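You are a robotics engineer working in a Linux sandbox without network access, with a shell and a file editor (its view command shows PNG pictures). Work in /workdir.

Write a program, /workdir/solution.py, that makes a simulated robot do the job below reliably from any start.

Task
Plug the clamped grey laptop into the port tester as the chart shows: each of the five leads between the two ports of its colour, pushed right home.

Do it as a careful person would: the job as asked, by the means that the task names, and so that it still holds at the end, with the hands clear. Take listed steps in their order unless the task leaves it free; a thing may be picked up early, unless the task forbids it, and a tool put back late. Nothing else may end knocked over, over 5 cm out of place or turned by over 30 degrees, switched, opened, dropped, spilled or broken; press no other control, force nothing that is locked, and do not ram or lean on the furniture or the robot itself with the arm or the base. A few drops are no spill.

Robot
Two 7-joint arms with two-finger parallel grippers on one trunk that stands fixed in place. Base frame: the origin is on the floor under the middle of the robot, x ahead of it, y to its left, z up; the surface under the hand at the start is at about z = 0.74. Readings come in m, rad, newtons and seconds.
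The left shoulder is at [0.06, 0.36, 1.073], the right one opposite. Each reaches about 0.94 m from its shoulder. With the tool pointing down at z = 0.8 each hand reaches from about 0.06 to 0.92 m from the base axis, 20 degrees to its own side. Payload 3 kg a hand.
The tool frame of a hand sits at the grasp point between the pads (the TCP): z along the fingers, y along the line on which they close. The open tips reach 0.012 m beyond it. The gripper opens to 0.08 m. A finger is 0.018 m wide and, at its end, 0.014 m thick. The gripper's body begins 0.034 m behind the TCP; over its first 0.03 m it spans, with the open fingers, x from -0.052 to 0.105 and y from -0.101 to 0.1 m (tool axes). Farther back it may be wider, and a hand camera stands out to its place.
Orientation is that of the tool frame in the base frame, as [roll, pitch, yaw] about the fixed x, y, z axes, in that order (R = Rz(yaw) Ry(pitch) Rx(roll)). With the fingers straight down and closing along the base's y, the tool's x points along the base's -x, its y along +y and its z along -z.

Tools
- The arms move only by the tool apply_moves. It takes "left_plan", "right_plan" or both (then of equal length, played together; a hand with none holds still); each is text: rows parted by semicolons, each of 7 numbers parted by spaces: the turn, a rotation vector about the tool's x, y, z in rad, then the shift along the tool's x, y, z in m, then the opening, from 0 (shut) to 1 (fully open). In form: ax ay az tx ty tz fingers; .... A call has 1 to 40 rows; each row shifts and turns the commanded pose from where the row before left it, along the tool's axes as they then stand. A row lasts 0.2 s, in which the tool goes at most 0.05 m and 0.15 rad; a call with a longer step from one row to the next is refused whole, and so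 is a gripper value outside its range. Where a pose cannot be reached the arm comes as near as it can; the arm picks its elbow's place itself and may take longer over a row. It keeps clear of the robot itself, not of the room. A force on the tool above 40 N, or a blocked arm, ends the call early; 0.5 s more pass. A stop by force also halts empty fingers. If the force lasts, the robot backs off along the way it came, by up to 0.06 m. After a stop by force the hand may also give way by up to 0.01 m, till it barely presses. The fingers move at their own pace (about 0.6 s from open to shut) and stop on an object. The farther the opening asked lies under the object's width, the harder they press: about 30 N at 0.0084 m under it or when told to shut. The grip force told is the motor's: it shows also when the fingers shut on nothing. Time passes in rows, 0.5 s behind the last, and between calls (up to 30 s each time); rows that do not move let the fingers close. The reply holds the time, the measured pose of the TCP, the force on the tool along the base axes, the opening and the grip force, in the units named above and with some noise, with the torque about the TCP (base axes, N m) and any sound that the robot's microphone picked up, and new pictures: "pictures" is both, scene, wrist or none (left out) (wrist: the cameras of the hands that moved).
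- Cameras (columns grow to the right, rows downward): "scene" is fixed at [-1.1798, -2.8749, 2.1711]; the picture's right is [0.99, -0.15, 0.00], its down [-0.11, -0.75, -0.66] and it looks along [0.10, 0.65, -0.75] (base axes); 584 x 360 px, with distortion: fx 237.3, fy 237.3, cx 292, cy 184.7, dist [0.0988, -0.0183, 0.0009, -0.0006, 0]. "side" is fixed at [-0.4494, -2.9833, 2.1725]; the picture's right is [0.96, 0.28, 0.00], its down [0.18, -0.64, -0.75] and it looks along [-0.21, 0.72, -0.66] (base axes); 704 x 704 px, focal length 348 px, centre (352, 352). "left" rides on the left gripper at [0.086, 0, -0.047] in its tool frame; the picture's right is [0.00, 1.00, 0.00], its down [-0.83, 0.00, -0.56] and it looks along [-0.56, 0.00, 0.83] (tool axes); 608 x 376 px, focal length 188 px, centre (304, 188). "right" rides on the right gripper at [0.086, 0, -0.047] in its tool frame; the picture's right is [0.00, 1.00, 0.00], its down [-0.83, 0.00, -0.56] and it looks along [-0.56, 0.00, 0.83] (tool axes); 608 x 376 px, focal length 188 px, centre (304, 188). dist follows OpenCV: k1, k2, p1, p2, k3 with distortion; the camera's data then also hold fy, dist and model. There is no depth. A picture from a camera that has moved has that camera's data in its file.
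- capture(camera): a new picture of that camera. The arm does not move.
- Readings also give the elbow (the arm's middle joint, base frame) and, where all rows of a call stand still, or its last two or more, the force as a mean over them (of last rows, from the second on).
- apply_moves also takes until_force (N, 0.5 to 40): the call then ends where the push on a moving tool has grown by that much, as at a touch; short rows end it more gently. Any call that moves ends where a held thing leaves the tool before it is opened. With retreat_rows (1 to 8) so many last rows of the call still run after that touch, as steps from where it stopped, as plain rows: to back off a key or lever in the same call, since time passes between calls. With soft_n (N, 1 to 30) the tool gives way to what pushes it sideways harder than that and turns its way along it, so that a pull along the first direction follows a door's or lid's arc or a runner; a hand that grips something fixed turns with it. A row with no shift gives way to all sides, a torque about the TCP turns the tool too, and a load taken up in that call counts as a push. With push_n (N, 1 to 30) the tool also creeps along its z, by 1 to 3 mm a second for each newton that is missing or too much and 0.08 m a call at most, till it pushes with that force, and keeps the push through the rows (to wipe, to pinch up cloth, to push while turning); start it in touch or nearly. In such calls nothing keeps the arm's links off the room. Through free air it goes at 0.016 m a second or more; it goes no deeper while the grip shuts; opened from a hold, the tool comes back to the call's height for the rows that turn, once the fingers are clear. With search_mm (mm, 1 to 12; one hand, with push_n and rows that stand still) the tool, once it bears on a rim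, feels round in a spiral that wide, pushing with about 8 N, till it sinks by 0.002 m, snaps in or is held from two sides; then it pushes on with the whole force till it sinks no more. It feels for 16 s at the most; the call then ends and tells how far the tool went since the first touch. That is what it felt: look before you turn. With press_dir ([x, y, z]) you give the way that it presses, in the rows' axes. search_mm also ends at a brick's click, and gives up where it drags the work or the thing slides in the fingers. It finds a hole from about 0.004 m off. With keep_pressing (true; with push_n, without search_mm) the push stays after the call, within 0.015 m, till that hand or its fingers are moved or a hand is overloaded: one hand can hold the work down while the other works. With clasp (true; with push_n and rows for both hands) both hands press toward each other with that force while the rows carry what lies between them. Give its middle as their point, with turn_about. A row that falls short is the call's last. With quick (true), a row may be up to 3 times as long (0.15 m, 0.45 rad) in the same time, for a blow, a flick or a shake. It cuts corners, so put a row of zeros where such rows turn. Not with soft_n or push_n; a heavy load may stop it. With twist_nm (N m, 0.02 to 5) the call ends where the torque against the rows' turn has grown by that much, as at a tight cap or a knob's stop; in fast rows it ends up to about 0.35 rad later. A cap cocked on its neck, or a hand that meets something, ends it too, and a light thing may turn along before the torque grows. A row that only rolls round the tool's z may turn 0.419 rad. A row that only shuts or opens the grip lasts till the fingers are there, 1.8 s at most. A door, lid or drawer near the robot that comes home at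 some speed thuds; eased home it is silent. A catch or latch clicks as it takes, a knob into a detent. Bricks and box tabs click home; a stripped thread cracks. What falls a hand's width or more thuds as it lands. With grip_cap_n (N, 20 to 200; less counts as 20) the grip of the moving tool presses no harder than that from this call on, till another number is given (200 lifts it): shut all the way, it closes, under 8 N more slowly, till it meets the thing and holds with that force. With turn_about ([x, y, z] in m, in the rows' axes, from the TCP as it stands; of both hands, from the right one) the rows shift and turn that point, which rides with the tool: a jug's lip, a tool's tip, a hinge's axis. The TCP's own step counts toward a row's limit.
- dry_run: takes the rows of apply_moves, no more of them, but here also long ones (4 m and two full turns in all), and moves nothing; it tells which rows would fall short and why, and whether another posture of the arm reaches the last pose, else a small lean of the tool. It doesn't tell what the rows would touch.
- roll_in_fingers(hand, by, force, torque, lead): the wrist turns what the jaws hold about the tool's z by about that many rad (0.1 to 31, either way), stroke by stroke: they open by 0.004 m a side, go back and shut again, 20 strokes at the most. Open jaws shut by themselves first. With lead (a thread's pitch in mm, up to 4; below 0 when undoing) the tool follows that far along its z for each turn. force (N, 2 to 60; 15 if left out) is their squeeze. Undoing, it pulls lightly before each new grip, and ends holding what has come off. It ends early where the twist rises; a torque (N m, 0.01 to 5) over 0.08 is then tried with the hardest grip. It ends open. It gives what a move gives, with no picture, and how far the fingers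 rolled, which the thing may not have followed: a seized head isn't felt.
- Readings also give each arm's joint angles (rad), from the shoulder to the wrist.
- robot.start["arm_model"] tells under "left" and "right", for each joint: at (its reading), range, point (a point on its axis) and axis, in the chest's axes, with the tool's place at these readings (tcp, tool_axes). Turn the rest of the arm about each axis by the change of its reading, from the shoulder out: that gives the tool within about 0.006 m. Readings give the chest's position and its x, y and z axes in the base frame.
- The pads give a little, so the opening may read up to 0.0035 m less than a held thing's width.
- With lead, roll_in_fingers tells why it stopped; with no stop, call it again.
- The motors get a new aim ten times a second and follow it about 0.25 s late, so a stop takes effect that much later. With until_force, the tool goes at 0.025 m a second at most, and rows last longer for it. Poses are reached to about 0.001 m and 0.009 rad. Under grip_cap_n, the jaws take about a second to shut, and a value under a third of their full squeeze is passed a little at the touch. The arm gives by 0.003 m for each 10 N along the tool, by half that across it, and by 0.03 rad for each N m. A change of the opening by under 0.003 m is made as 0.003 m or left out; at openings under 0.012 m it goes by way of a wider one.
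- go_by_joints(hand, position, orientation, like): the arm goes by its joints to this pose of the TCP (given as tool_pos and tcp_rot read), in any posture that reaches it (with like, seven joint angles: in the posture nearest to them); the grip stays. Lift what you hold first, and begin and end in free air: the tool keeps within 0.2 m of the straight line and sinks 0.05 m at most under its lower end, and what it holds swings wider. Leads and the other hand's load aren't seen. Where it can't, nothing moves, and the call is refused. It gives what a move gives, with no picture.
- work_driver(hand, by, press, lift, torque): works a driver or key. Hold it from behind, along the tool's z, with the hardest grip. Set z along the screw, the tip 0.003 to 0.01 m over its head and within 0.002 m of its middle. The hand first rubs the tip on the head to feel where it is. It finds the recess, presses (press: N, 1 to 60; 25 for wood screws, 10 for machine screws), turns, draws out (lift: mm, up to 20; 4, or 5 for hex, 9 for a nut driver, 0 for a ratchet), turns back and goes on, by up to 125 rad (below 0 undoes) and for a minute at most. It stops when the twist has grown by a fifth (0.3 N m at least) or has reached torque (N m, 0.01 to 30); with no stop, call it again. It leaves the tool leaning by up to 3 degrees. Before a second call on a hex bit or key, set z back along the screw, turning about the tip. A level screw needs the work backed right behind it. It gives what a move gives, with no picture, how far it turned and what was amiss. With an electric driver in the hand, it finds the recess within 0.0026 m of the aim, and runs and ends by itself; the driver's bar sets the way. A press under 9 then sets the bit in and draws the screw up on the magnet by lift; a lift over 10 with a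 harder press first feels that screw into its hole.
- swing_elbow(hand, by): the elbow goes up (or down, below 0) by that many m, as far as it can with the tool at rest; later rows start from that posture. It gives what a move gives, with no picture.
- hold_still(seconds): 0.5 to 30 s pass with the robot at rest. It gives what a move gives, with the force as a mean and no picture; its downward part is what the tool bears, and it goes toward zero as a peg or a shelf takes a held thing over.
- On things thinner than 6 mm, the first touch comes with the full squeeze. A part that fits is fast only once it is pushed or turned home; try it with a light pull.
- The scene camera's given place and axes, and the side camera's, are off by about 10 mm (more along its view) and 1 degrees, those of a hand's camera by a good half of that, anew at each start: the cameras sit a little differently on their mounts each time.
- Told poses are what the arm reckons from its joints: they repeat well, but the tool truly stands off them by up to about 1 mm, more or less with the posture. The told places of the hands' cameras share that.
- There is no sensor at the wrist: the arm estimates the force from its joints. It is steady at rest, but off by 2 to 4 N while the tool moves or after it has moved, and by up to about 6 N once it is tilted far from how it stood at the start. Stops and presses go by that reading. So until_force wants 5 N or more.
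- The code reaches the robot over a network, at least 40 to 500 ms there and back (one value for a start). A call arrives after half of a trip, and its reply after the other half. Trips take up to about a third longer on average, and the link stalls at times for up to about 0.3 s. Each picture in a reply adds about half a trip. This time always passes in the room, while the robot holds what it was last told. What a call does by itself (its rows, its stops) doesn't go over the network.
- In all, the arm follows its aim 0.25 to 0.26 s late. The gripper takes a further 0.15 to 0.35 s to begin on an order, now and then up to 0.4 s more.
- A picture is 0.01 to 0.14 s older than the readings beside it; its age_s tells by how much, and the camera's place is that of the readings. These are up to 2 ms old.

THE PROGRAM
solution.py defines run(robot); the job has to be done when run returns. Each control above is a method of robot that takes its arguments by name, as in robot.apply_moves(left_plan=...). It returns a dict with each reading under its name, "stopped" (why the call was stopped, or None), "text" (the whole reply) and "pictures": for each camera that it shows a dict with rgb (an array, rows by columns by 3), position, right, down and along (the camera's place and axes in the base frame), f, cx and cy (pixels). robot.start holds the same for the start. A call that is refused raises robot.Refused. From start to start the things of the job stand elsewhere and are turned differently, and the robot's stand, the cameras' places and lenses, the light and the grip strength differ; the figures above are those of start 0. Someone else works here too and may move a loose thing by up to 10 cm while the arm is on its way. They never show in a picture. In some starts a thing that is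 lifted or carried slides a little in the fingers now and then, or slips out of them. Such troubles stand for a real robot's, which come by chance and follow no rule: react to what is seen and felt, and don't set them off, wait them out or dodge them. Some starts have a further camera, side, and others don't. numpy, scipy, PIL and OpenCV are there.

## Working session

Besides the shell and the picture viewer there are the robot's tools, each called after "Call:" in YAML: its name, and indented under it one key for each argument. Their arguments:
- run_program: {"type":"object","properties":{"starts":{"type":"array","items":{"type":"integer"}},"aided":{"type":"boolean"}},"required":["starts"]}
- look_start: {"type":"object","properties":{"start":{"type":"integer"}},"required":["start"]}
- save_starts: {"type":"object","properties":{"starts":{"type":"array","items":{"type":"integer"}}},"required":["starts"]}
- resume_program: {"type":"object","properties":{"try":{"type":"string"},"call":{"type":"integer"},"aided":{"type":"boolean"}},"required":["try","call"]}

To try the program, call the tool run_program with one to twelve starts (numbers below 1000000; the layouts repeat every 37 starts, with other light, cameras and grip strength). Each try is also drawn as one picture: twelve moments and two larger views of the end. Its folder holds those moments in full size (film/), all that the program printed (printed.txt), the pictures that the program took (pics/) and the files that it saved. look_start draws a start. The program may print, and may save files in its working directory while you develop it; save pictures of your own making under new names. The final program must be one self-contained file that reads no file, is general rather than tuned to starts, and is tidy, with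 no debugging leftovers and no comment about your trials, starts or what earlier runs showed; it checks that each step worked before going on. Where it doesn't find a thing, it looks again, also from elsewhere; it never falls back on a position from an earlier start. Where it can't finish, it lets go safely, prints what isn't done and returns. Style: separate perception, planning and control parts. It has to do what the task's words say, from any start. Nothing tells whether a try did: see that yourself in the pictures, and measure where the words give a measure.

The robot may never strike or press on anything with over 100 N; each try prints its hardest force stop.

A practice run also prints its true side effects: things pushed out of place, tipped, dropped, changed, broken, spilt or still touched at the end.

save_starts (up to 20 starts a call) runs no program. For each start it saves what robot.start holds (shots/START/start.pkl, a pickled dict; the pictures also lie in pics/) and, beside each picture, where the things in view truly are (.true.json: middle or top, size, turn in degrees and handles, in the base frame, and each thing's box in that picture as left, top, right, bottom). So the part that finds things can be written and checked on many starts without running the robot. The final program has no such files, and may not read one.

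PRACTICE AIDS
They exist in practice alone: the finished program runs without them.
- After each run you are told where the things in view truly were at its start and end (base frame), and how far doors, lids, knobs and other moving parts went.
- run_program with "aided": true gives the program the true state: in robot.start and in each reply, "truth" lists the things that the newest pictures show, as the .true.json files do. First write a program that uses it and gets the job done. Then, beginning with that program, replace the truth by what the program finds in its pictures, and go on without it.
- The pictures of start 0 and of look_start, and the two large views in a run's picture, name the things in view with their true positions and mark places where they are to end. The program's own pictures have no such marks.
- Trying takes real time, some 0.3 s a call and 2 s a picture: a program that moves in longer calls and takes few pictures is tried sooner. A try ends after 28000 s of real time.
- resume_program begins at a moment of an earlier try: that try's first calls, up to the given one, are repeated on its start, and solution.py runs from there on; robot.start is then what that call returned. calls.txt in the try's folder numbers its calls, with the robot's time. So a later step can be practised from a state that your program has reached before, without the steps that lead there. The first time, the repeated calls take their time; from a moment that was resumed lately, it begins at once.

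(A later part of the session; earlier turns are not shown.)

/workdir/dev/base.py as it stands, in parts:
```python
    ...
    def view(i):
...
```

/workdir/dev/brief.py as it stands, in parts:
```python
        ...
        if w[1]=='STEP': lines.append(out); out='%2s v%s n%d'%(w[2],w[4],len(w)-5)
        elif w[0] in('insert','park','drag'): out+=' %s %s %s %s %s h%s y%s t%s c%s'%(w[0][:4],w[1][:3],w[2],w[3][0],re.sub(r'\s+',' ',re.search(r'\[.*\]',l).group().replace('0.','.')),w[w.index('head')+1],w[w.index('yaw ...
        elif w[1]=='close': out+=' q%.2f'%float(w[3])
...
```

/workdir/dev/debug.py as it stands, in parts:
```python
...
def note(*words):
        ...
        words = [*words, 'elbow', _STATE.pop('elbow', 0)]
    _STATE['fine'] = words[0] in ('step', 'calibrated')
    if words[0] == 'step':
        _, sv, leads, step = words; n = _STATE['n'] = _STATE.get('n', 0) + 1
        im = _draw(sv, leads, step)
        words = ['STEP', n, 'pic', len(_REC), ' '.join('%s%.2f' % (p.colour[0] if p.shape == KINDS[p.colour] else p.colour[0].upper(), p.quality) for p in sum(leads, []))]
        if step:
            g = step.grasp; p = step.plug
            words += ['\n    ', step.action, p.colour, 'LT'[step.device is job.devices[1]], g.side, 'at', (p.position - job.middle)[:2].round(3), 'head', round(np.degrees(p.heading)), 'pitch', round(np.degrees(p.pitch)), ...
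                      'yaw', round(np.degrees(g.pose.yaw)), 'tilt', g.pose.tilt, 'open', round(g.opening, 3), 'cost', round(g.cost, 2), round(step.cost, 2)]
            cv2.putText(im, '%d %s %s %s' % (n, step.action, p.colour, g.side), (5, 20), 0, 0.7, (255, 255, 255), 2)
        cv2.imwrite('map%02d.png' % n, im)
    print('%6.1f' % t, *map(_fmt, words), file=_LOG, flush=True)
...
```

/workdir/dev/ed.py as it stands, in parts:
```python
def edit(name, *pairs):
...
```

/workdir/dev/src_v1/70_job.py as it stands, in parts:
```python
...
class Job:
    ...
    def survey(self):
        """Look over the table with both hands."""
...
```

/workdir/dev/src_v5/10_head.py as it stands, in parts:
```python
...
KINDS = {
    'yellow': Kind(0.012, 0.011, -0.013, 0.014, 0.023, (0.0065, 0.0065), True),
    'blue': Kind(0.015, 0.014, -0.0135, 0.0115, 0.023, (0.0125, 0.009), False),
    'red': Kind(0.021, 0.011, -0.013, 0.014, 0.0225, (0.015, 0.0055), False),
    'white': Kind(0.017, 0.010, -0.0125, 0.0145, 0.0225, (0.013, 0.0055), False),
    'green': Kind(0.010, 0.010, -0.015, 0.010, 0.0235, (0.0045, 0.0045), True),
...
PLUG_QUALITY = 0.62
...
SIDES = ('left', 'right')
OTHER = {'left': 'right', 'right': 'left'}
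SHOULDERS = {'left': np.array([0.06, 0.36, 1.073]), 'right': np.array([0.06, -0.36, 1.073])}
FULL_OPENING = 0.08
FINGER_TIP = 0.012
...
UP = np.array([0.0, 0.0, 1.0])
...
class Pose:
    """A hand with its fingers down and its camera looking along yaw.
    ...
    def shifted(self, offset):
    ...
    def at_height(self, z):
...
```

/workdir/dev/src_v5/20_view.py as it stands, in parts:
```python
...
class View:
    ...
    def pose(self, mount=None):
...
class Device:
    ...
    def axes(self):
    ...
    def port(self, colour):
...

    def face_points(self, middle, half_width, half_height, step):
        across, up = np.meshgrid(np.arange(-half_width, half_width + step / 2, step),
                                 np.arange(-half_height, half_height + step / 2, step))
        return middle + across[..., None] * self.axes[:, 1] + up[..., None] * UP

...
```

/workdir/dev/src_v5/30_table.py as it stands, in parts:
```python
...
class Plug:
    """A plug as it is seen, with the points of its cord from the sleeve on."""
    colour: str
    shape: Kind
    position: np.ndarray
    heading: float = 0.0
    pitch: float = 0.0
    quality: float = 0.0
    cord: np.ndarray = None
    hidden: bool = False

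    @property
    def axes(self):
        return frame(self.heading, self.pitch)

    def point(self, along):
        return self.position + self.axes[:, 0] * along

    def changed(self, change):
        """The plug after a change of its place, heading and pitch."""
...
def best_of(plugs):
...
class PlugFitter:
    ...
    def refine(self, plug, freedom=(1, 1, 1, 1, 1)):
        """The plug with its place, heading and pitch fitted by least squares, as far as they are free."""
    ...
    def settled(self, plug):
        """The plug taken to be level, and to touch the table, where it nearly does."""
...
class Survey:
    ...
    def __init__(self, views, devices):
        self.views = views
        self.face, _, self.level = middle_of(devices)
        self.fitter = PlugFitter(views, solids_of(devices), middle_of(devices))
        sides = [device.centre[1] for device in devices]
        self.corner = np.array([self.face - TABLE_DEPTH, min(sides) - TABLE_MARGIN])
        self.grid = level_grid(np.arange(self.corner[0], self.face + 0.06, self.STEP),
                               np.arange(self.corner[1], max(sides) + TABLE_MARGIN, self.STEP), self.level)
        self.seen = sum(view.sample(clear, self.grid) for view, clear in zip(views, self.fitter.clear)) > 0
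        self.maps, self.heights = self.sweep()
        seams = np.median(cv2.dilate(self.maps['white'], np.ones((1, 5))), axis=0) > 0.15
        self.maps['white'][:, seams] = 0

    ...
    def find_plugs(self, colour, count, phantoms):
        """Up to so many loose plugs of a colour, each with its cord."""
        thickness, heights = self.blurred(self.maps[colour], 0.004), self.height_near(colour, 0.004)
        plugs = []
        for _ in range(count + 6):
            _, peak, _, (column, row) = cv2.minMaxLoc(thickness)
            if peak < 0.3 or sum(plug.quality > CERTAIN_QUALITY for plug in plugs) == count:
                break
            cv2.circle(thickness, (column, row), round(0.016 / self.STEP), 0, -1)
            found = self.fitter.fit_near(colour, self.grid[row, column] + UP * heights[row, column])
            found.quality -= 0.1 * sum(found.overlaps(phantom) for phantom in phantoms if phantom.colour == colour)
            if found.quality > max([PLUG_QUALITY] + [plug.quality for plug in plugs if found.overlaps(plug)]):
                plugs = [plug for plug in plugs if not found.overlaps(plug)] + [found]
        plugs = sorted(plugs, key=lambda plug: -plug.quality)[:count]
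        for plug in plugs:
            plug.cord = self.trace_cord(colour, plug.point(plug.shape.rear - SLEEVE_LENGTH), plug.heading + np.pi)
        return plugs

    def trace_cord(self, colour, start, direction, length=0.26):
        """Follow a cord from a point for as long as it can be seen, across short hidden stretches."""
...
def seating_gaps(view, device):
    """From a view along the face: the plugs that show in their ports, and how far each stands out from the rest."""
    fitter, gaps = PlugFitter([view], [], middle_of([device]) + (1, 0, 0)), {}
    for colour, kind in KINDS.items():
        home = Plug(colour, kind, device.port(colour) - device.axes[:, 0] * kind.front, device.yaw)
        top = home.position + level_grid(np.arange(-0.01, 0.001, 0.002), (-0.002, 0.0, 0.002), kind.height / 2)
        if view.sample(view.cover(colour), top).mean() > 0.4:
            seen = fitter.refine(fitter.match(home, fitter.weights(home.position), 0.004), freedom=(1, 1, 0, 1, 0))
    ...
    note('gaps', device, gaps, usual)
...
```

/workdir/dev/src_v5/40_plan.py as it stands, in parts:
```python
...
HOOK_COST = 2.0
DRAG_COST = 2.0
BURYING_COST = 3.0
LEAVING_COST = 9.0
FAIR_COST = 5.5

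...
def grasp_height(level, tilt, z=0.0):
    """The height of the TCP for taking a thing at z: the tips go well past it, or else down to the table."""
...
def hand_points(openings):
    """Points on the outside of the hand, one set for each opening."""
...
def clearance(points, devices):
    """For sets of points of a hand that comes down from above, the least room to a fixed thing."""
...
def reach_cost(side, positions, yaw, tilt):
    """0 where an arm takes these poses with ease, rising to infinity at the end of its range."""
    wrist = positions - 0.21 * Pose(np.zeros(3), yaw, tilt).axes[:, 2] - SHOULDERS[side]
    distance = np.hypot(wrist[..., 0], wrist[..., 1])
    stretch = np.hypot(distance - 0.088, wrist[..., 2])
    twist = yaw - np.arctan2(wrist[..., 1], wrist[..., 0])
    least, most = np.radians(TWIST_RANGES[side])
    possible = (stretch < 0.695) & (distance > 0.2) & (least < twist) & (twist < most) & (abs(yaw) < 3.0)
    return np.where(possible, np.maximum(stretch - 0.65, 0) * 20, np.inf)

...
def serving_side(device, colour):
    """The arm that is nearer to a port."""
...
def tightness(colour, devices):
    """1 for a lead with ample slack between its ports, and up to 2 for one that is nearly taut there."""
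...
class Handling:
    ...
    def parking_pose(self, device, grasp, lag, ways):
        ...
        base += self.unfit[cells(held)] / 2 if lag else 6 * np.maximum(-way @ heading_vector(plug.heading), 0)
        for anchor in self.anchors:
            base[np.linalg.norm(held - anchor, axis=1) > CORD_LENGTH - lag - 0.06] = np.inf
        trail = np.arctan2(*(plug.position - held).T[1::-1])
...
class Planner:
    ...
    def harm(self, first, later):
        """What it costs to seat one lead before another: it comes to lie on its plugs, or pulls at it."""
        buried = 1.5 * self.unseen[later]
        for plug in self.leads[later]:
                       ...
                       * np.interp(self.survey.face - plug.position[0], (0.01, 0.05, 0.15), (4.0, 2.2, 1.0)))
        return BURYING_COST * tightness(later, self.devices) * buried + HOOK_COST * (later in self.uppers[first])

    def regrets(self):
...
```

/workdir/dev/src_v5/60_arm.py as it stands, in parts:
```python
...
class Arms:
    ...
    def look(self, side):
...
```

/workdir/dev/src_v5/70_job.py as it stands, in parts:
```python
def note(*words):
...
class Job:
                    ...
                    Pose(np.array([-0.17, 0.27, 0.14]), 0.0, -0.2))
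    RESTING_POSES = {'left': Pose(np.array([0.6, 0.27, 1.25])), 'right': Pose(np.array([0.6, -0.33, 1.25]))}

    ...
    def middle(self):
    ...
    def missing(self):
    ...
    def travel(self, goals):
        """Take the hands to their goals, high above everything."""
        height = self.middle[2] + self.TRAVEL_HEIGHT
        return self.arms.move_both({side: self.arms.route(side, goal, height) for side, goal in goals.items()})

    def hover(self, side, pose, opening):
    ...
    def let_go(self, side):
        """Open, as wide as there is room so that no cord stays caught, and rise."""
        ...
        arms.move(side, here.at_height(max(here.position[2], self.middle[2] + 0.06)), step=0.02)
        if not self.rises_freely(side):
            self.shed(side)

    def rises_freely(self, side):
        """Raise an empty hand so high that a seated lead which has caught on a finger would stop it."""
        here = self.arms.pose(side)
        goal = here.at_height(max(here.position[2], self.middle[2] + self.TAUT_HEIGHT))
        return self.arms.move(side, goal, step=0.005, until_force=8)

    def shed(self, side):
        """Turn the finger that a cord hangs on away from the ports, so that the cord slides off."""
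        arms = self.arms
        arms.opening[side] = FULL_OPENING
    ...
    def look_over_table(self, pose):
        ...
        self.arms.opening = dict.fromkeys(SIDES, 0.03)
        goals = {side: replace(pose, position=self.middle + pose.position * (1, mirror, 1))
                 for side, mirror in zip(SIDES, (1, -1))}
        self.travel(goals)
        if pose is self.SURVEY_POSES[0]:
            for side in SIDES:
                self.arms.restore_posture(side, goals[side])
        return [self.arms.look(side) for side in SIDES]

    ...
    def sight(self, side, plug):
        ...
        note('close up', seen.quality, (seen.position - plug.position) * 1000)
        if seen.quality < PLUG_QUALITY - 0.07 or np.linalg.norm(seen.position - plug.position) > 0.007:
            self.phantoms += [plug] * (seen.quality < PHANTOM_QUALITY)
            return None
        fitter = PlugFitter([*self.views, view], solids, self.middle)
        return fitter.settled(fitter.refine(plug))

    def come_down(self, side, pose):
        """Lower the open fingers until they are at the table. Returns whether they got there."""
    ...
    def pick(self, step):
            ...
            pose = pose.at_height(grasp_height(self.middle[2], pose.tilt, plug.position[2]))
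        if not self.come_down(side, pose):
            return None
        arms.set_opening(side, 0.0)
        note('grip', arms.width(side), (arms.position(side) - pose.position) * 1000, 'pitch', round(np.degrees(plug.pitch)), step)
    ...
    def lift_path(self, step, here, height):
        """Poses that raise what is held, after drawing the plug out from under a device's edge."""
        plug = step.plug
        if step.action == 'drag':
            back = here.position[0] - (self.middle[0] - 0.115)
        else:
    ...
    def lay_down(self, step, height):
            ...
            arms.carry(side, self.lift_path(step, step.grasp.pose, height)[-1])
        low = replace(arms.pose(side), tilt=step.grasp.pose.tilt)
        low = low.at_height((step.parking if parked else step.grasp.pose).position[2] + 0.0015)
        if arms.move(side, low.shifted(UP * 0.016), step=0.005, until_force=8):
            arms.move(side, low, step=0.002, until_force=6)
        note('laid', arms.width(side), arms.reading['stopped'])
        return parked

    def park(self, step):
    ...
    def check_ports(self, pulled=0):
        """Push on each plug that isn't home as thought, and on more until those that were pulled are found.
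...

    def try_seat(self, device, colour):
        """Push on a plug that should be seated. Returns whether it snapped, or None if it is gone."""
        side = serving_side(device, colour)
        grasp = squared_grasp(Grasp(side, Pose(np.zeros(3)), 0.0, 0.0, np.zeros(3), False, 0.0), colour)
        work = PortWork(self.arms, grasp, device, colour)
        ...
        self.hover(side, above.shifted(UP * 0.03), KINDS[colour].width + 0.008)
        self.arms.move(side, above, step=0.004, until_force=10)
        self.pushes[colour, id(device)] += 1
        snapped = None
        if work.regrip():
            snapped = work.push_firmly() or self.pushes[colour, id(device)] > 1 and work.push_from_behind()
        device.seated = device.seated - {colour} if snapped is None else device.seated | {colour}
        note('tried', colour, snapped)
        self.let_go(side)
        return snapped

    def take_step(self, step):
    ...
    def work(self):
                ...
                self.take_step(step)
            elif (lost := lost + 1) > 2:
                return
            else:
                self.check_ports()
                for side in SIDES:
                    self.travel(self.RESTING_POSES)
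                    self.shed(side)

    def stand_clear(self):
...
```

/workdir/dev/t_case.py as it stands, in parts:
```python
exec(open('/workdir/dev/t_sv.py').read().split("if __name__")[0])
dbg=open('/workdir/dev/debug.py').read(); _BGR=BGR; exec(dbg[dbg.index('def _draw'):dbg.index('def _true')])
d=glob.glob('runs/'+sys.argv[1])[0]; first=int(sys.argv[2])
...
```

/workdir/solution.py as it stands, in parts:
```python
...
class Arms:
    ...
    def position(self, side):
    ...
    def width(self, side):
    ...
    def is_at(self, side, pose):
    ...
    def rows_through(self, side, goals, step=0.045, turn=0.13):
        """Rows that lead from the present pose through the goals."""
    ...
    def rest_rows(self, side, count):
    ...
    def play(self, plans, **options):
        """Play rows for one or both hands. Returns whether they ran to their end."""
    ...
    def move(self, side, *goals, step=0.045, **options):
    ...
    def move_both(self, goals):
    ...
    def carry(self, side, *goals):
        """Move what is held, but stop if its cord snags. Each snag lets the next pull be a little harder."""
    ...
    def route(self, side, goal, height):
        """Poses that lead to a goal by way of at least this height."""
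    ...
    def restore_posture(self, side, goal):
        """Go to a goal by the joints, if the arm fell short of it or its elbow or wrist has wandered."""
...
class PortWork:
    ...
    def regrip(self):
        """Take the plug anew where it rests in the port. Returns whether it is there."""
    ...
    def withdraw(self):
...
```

View /workdir/view/a.png

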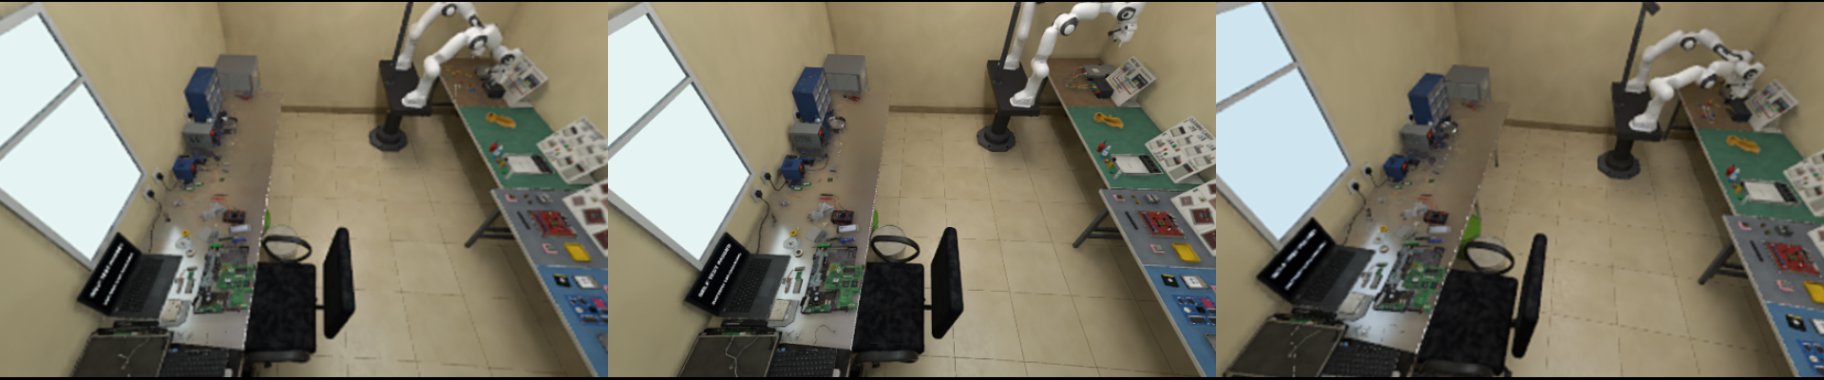

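```bash
cd /workdir; cat > /tmp/e3.py <<'EOF'
exec(open('/workdir/dev/ed.py').read())
edit('10_head.py',
 ("OTHER = {'left': 'right', 'right': 'left'}\n","OTHER = {'left': 'right', 'right': 'left'}\nOUTWARD = {'left': 1, 'right': -1}\n"))
edit('20_view.py',
 ("""    def face_points(""","""    def home(self, colour):
        \"\"\"Where the middle of a seated plug is.\"\"\"
        return self.port(colour) - self.axes[:, 0] * KINDS[colour].front

    def face_points("""))
edit('30_table.py',
 ("home = Plug(colour, kind, device.port(colour) - device.axes[:, 0] * kind.front, device.yaw)","home = Plug(colour, kind, device.home(colour), device.yaw)"),
 ("        self.views = views\n        self.face,","        self.views, self.devices = views, devices\n        self.face,"),
 ("""            found.quality -= 0.1 * sum(""","""            if any(np.linalg.norm(found.position - home) < 0.032 for home in homes):
                continue
            found.quality -= 0.1 * sum("""),
 ("""        plugs = []
        for _ in range(count + 6):""","""        plugs, homes = [], [device.home(colour) for device in self.devices if colour in device.seated]
        for _ in range(count + 6):"""),
 ("""    hidden: bool = False
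""","""    hidden: bool = False
    draped: bool = False
"""),
 ("""plug.heading + np.pi)
        return plugs
""","""plug.heading + np.pi)
            plug.draped = not homes and len(plug.cord) < 45 and plug.cord[-1, 0] > self.face - 0.035
        return plugs
"""))
edit('40_plan.py',
 ("BURYING_COST = 3.0\n","BURYING_COST = 3.0\nPINNING_COST = 8.0\n"),
 ("""        \"\"\"What it costs to seat one lead before another: it comes to lie on its plugs, or pulls at it.\"\"\"
""","""        \"\"\"What it costs to seat one lead before another.

        It may come to lie on the other's plugs, pull at its cord, or pin that to a device it is draped over.
        \"\"\"
"""),
 ("""        return BURYING_COST * tightness(later, self.devices) * buried + HOOK_COST * (later in self.uppers[first])
""","""        return (BURYING_COST * tightness(later, self.devices) * buried + HOOK_COST * (later in self.uppers[first])
                + PINNING_COST * any(plug.draped for plug in self.leads[later]))
"""),
 ("""    \"\"\"0 where an arm takes these poses with ease, rising to infinity at the end of its range.\"\"\"
""","""    \"\"\"0 where an arm takes these poses with ease, rising to infinity at the end of its range.

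    A left hand that leans toward the wall takes its elbow there, which counts against it too.
    \"\"\"
"""),
 ("""    return np.where(possible, np.maximum(stretch - 0.65, 0) * 20, np.inf)""",
  """    lean = max(0.0, -tilt * np.sin(yaw)) if side == 'left' else 0.0
    return np.where(possible, np.maximum(stretch - 0.65, 0) * 20 + 4 * lean, np.inf)"""))
edit('70_job.py',
 ("{'left': Pose(np.array([0.6, 0.27, 1.25])), 'right': Pose(np.array([0.6, -0.33, 1.25]))}","{'left': Pose(np.array([0.55, 0.29, 1.31])), 'right': Pose(np.array([0.55, -0.42, 1.28]))}"),
 ("""        \"\"\"Take the hands to their goals, high above everything.\"\"\"
        height = self.middle[2] + self.TRAVEL_HEIGHT
        return self.arms.move_both({side: self.arms.route(side, goal, height) for side, goal in goals.items()})
""","""        \"\"\"Take the hands to their goals, high above everything. The one that makes more room goes first.\"\"\"
        arms = self.arms
        for side in sorted(goals, key=lambda side: OUTWARD[side] * (arms.position(side) - goals[side].position)[1]):
            if not arms.is_at(side, goals[side]) or abs(arms.opening[side] - arms.width(side)) > 0.002:
                way = arms.route(side, goals[side], self.middle[2] + self.TRAVEL_HEIGHT)
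                arms.play({side: arms.rows_through(side, way) + arms.rest_rows(side, 1)})
"""),
 ("""        here = self.arms.pose(side)
        goal = here.at_height(max(here.position[2], self.middle[2] + self.TAUT_HEIGHT))
        return self.arms.move(side, goal, step=0.005, until_force=8)
""","""        here = self.arms.pose(side)
        x, y, z = here.position
        top = Pose(np.array([x, y if y * OUTWARD[side] > 0 else 0.0, max(z, self.middle[2] + self.TAUT_HEIGHT)]), here.yaw)
        self.arms.move(side, here.at_height(max(z, self.middle[2] + 0.13)), top, step=0.005, until_force=8)
        if self.arms.reading['stopped']: note('caught', np.array(self.arms.reading[f'{side}_ft_force']), self.arms.position(side) * 100, self.arms.reading['stopped'])
        return not self.arms.reading['stopped']
"""),
 ("""        goals = {side: replace(pose, position=self.middle + pose.position * (1, mirror, 1))
                 for side, mirror in zip(SIDES, (1, -1))}
        self.travel(goals)
        if pose is self.SURVEY_POSES[0]:
            for side in SIDES:
                self.arms.restore_posture(side, goals[side])
""","""        goals = {side: replace(pose, position=self.middle + pose.position * (1, OUTWARD[side], 1)) for side in SIDES}
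        if pose is self.SURVEY_POSES[0]:
            self.travel(goals)
            for side in SIDES:
                self.arms.restore_posture(side, goals[side])
        else:
            self.arms.move_both({side: [goal] for side, goal in goals.items()})
"""),
 ("""        if seen.quality < PLUG_QUALITY - 0.07 or np.linalg.norm(seen.position - plug.position) > 0.007:
""","""        if seen.quality < PLUG_QUALITY - 0.07:
"""),
 ("return fitter.settled(fitter.refine(plug))","return fitter.settled(best_of(map(fitter.refine, (plug, seen))))"),
 ("""        if not self.come_down(side, pose):
            return None
""","""        room = clearance(pose.position + hand_points(np.array([grasp.opening]))[0] @ pose.axes.T, self.devices)
        if room < 0.001 or not self.come_down(side, pose):
            return None
"""),
 ("""        low = replace(arms.pose(side), tilt=step.grasp.pose.tilt)
        low = low.at_height((step.parking if parked else step.grasp.pose).position[2] + 0.0015)
        if arms.move(side, low.shifted(UP * 0.016), step=0.005, until_force=8):
            arms.move(side, low, step=0.002, until_force=6)
        note('laid', arms.width(side), arms.reading['stopped'])
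        return parked
""","""        self.lower(side, step.parking if parked else step.grasp.pose)
        return parked

    def lower(self, side, like):
        \"\"\"Take the hand straight down to the height and tilt of a pose, or until it touches.\"\"\"
        arms = self.arms
        low = replace(arms.pose(side), tilt=like.tilt).at_height(like.position[2] + 0.0015)
        if arms.move(side, low.shifted(UP * 0.016), step=0.005, until_force=8):
            arms.move(side, low, step=0.002, until_force=6)
        note('laid', arms.width(side), arms.reading['stopped'])
"""),
 ("""        \"\"\"Poses that raise what is held, after drawing the plug out from under a device's edge.\"\"\"
        plug = step.plug
        if step.action == 'drag':
""","""        \"\"\"Poses that raise what is held, after drawing the plug from under a device's edge, or its cord off it.\"\"\"
        plug = step.plug
        if plug.draped:
            return [here.shifted(UP * 0.03), here.shifted((self.middle[0] - 0.27 - here.position[0], 0, height))]
        if step.action == 'drag':
"""),
 ("""    def try_seat(self, device, colour):
        \"\"\"Push on a plug that should be seated. Returns whether it snapped, or None if it is gone.\"\"\"
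        side = serving_side(device, colour)
""","""    def reach_for_seated(self, device, colour):
        \"\"\"Set the open fingers round a seated plug.\"\"\"
        side = serving_side(device, colour)
"""),
 ("""        self.arms.move(side, above, step=0.004, until_force=10)
        self.pushes""","""        self.arms.move(side, above, step=0.004, until_force=10)
        return work

    def try_seat(self, device, colour):
        \"\"\"Push on a plug that should be seated. Returns whether it snapped, or None if it is gone.\"\"\"
        work = self.reach_for_seated(device, colour)
        self.pushes"""),
 ("""        self.let_go(side)
        return snapped
""","""        self.let_go(work.side)
        return snapped

    def draw_out(self, device, colour):
        \"\"\"Unplug a lead whose other plug can't be got at, and drag it into the open.\"\"\"
        arms, work = self.arms, self.reach_for_seated(device, colour)
        inward = np.sign(self.middle[1] - device.centre[1])
        spot = Pose(self.middle + (-0.26, 0.12 * inward, grasp_height(0.0, 0.0)), 2.1 * inward)
        if work.regrip():
            work.withdraw()
            arms.carry(work.side, *arms.route(work.side, spot, self.middle[2] + self.CARRY_HEIGHT)[:-1])
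            self.lower(work.side, spot)
        device.seated.discard(colour)
        note('drawn out', colour)
        self.let_go(work.side)

    def recover(self):
        \"\"\"With no step in sight: a missing plug may sit in its port, hang on a finger, or lie out of view.\"\"\"
        if not self.check_ports():
            return
        for side in SIDES:
            self.travel(self.RESTING_POSES)
            self.shed(side)
        for colour, lacking in self.missing():
            for device in self.devices:
                if colour in device.seated:
                    return self.draw_out(device, colour)
"""),
 ("""            elif (lost := lost + 1) > 2:
                return
            else:
                self.check_ports()
                for side in SIDES:
                    self.travel(self.RESTING_POSES)
                    self.shed(side)
""","""            elif (lost := lost + 1) > 4:
                return
            else:
                self.recover()
"""))
edit('70_job.py',("for colour, lacking in self.missing():","for colour, _ in self.missing():"))
EOF
python3 /tmp/e3.py; sed -i "s/        elif w\[1\]=='caught'.*/        elif w[1]=='caught': out+=' <caught '+' '.join(re.findall(r'\\\\[.*?\\\\]',l))+'>'/" dev/brief.py; grep caught dev/brief.py | head -1; dev/build.sh dev/debug.py; python3 -m pyflakes solution.py 2>&1 | head; grep -n "ELB" dev/debug.py | cut -c1-80
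```

```text
        elif w[1]=='caught': out+=' <caught '+' '.join(re.findall(r'\[.*?\]',l))+'>'
python3.13: No module named pyflakes
94:    if r['left_elbow'][1] > max(0.425, _STATE.get('elbow', 0)): print('%6.1f'
```

```bash
cd /workdir; cat > /tmp/e4.py <<'EOF'
exec(open('/workdir/dev/ed.py').read())
edit('70_job.py',
 ("""        self.arms.move(side, here.at_height(max(z, self.middle[2] + 0.13)), top, step=0.005, until_force=8)
        if self.arms.reading['stopped']: note('caught', np.array(self.arms.reading[f'{side}_ft_force']), self.arms.position(side) * 100, self.arms.reading['stopped'])
        return not self.arms.reading['stopped']
""","""        return self.arms.move(side, here.at_height(max(z, self.middle[2] + 0.13)), top, step=0.005, until_force=8)
"""),
 ("""        if not self.rises_freely(side):
            self.shed(side)
""","""        if not self.rises_freely(side):
            note('caught', np.array(arms.reading[f'{side}_ft_force']), (arms.position(side) - self.middle) * 100, arms.look(side) and 'v%d' % (len(_REC) - 1))
            self.shed(side)
"""),
 ("[here.shifted(UP * 0.03), here.shifted((self","[here.shifted(UP * 0.012), here.shifted((self"))
edit('40_plan.py',
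 ("""        for anchor in self.anchors:
            base[""","""        base += 30 * plug.draped * np.maximum(held[:, 0] - self.survey.face + 0.24, 0)
        for anchor in self.anchors:
            base["""))
edit('/workdir/dev/debug.py',("words += ['\\n    ', step.action, p.colour,","words += ['\\n    ', step.action, p.colour + '~' * p.draped,"))
EOF
python3 /tmp/e4.py; sed -i 's/w\[0\]\[:4\],w\[1\]\[:3\],/w[0][:4],w[1][:3]+"~"*("~" in w[1]),/' dev/brief.py; dev/build.sh dev/debug.py; python3 dev/t_case.py 032_start13 12; python3 dev/t_case.py 032_start10 84 | tail -12; rm -rf runs/00* runs/01*
```

```text
[12, 13, 14, 15, 16, 17] {} {'yellow': {}, 'blue': {}, 'red': {'white': 1.0, 'green': 1.0}, 'white': {}, 'green': {'red': 1.0}} {'yellow': 3.6, 'blue': 0.0, 'red': 27.8, 'white': 50.1, 'green': 37.4}
yellow [(array([-0.05 ,  0.064,  0.005]), 0.95, 52), (array([-0.016,  0.081,  0.005]), 0.94, 52)]
   insert yellow right hid=0 at [-0.053  0.065  0.014] g1.7 c1.7
  hidden [(array([-0.047,  0.059,  0.003]), 86), (array([-0.055,  0.156,  0.003]), 86), (array([-0.015,  0.074,  0.004]), 87), (array([-0.086,  0.136,  0.003]), 87), (array([-0.047,  0.058,  0.003]), 108), (array([-0.016,  0.074,  0.004]), 108)]
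   drag yellow left hid=1 at [-0.104  0.166  0.012] g0.2 c5.6
blue [(array([0.006, 0.012, 0.007]), 0.97, 10), (array([-0.028, -0.006,  0.007]), 0.96, 24)]
   park blue left hid=0 at [-0.05  -0.016  0.012] g1.3 c3.2
  hidden [(array([-0.015, -0.134,  0.011]), 26), (array([-0.03 , -0.004,  0.007]), 26), (array([ 0.039, -0.034,  0.004]), 11), (array([0.004, 0.014, 0.007]), 11), (array([-0.027, -0.003,  0.007]), 28), (array([-0.026, -0.004,  0.006]), 28), (array([ 0.037, -0.032,  0.006]), 48), (array([-0.015, -0.133,  0.01 ]), 48)]
   drag blue right hid=1 at [-0.026 -0.057  0.065] g0.8 c7.0
red [(array([-0.165,  0.091,  0.005]), 0.97, 52), (array([-0.201,  0.08 ,  0.005]), 0.97, 52)]
   drag red left hid=0 at [-0.261  0.258  0.012] g0.0 c4.3
  hidden [(array([-0.205,  0.074,  0.003]), 86), (array([-0.191,  0.172,  0.003]), 86), (array([-0.169,  0.084,  0.004]), 86), (array([-0.228,  0.162,  0.003]), 86), (array([-0.235,  0.187,  0.003]), 169), (array([-0.231,  0.173,  0.004]), 169), (array([-0.198,  0.199,  0.003]), 169), (array([-0.195,  0.186,  0.003]), 169), (array([-0.162,  0.089,  0.003]), 90), (array([-0.189,  0.166,  0.003]), 90)]
   drag red left hid=1 at [-0.256  0.248  0.012] g0.1 c9.8
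white [(array([-0.185, -0.144,  0.005]), 0.92, 52), (array([-0.217, -0.163,  0.005]), 0.92, 52)]
   insert white right hid=0 at [-0.184 -0.144  0.012] g0.3 c0.3
  hidden [(array([-0.131, -0.235,  0.006]), 84), (array([-0.222, -0.156,  0.006]), 84), (array([-0.165, -0.25 ,  0.004]), 84), (array([-0.188, -0.14 ,  0.006]), 84), (array([-0.304, -0.398,  0.003]), 22), (array([-0.189, -0.399,  0.003]), 22)]
   drag white right hid=1 at [-0.17  -0.17   0.012] g0.0 c5.6
green [(array([-0.113,  0.037,  0.005]), 0.97, 52), (array([-0.148,  0.022,  0.005]), 0.97, 52)]
   insert green right hid=0 at [-0.149  0.025  0.012] g0.0 c0.0
  hidden [(array([-0.113,  0.035,  0.003]), 85), (array([-0.193,  0.108,  0.003]), 85), (array([-0.148,  0.022,  0.003]), 84), (array([-0.144,  0.132,  0.003]), 84), (array([-0.148,  0.021,  0.003]), 31), (array([-0.193,  0.168,  0.053]), 31)]
   drag green left hid=1 at [-0.162  0.053  0.012] g0.0 c5.6
park blue left hid=0 at [-0.05  -0.016  0.012] g1.3 c3.2
red [(array([-0.19 ,  0.059,  0.005]), 0.94, 52), (array([-0.152,  0.064,  0.005]), 0.94, 52)]
   drag red left hid=0 at [-0.176  0.144  0.012] g0.0 c3.1
  hidden [(array([-0.192,  0.051,  0.005]), 84), (array([-0.181,  0.157,  0.003]), 84), (array([-0.156,  0.06 ,  0.003]), 85), (array([-0.206,  0.143,  0.002]), 85), (array([-0.213,  0.168,  0.003]), 169), (array([-0.209,  0.156,  0.003]), 169), (array([-0.185,  0.173,  0.003]), 169), (array([-0.182,  0.161,  0.002]), 169)]
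   drag red left hid=1 at [-0.179  0.152  0.012] g0.0 c6.0
white []
  hidden [(array([-0.13 , -0.033,  0.008]), 85), (array([-0.098,  0.056,  0.034]), 85), (array([-0.097, -0.058,  0.006]), 86)]
   drag white right hid=1 at [-0.167 -0.051  0.012] g0.2 c8.4
green [(array([-0.285, -0.043,  0.007]), 0.92, 52), (array([-0.249, -0.057,  0.005]), 0.89, 52)]
   insert green right hid=0 at [-0.283 -0.04   0.012] g2.2 c4.2
  hidden [(array([-0.271,  0.105,  0.006]), 169), (array([-0.23 ,  0.04 ,  0.003]), 169), (array([-0.261,  0.19 ,  0.002]), 169), (array([-0.242, -0.037,  0.004]), 169)]
   drag green left hid=1 at [-0.274  0.139  0.012] g0.0 c5.4
drag white right hid=1 at [-0.167 -0.051  0.012] g0.2 c8.4
```

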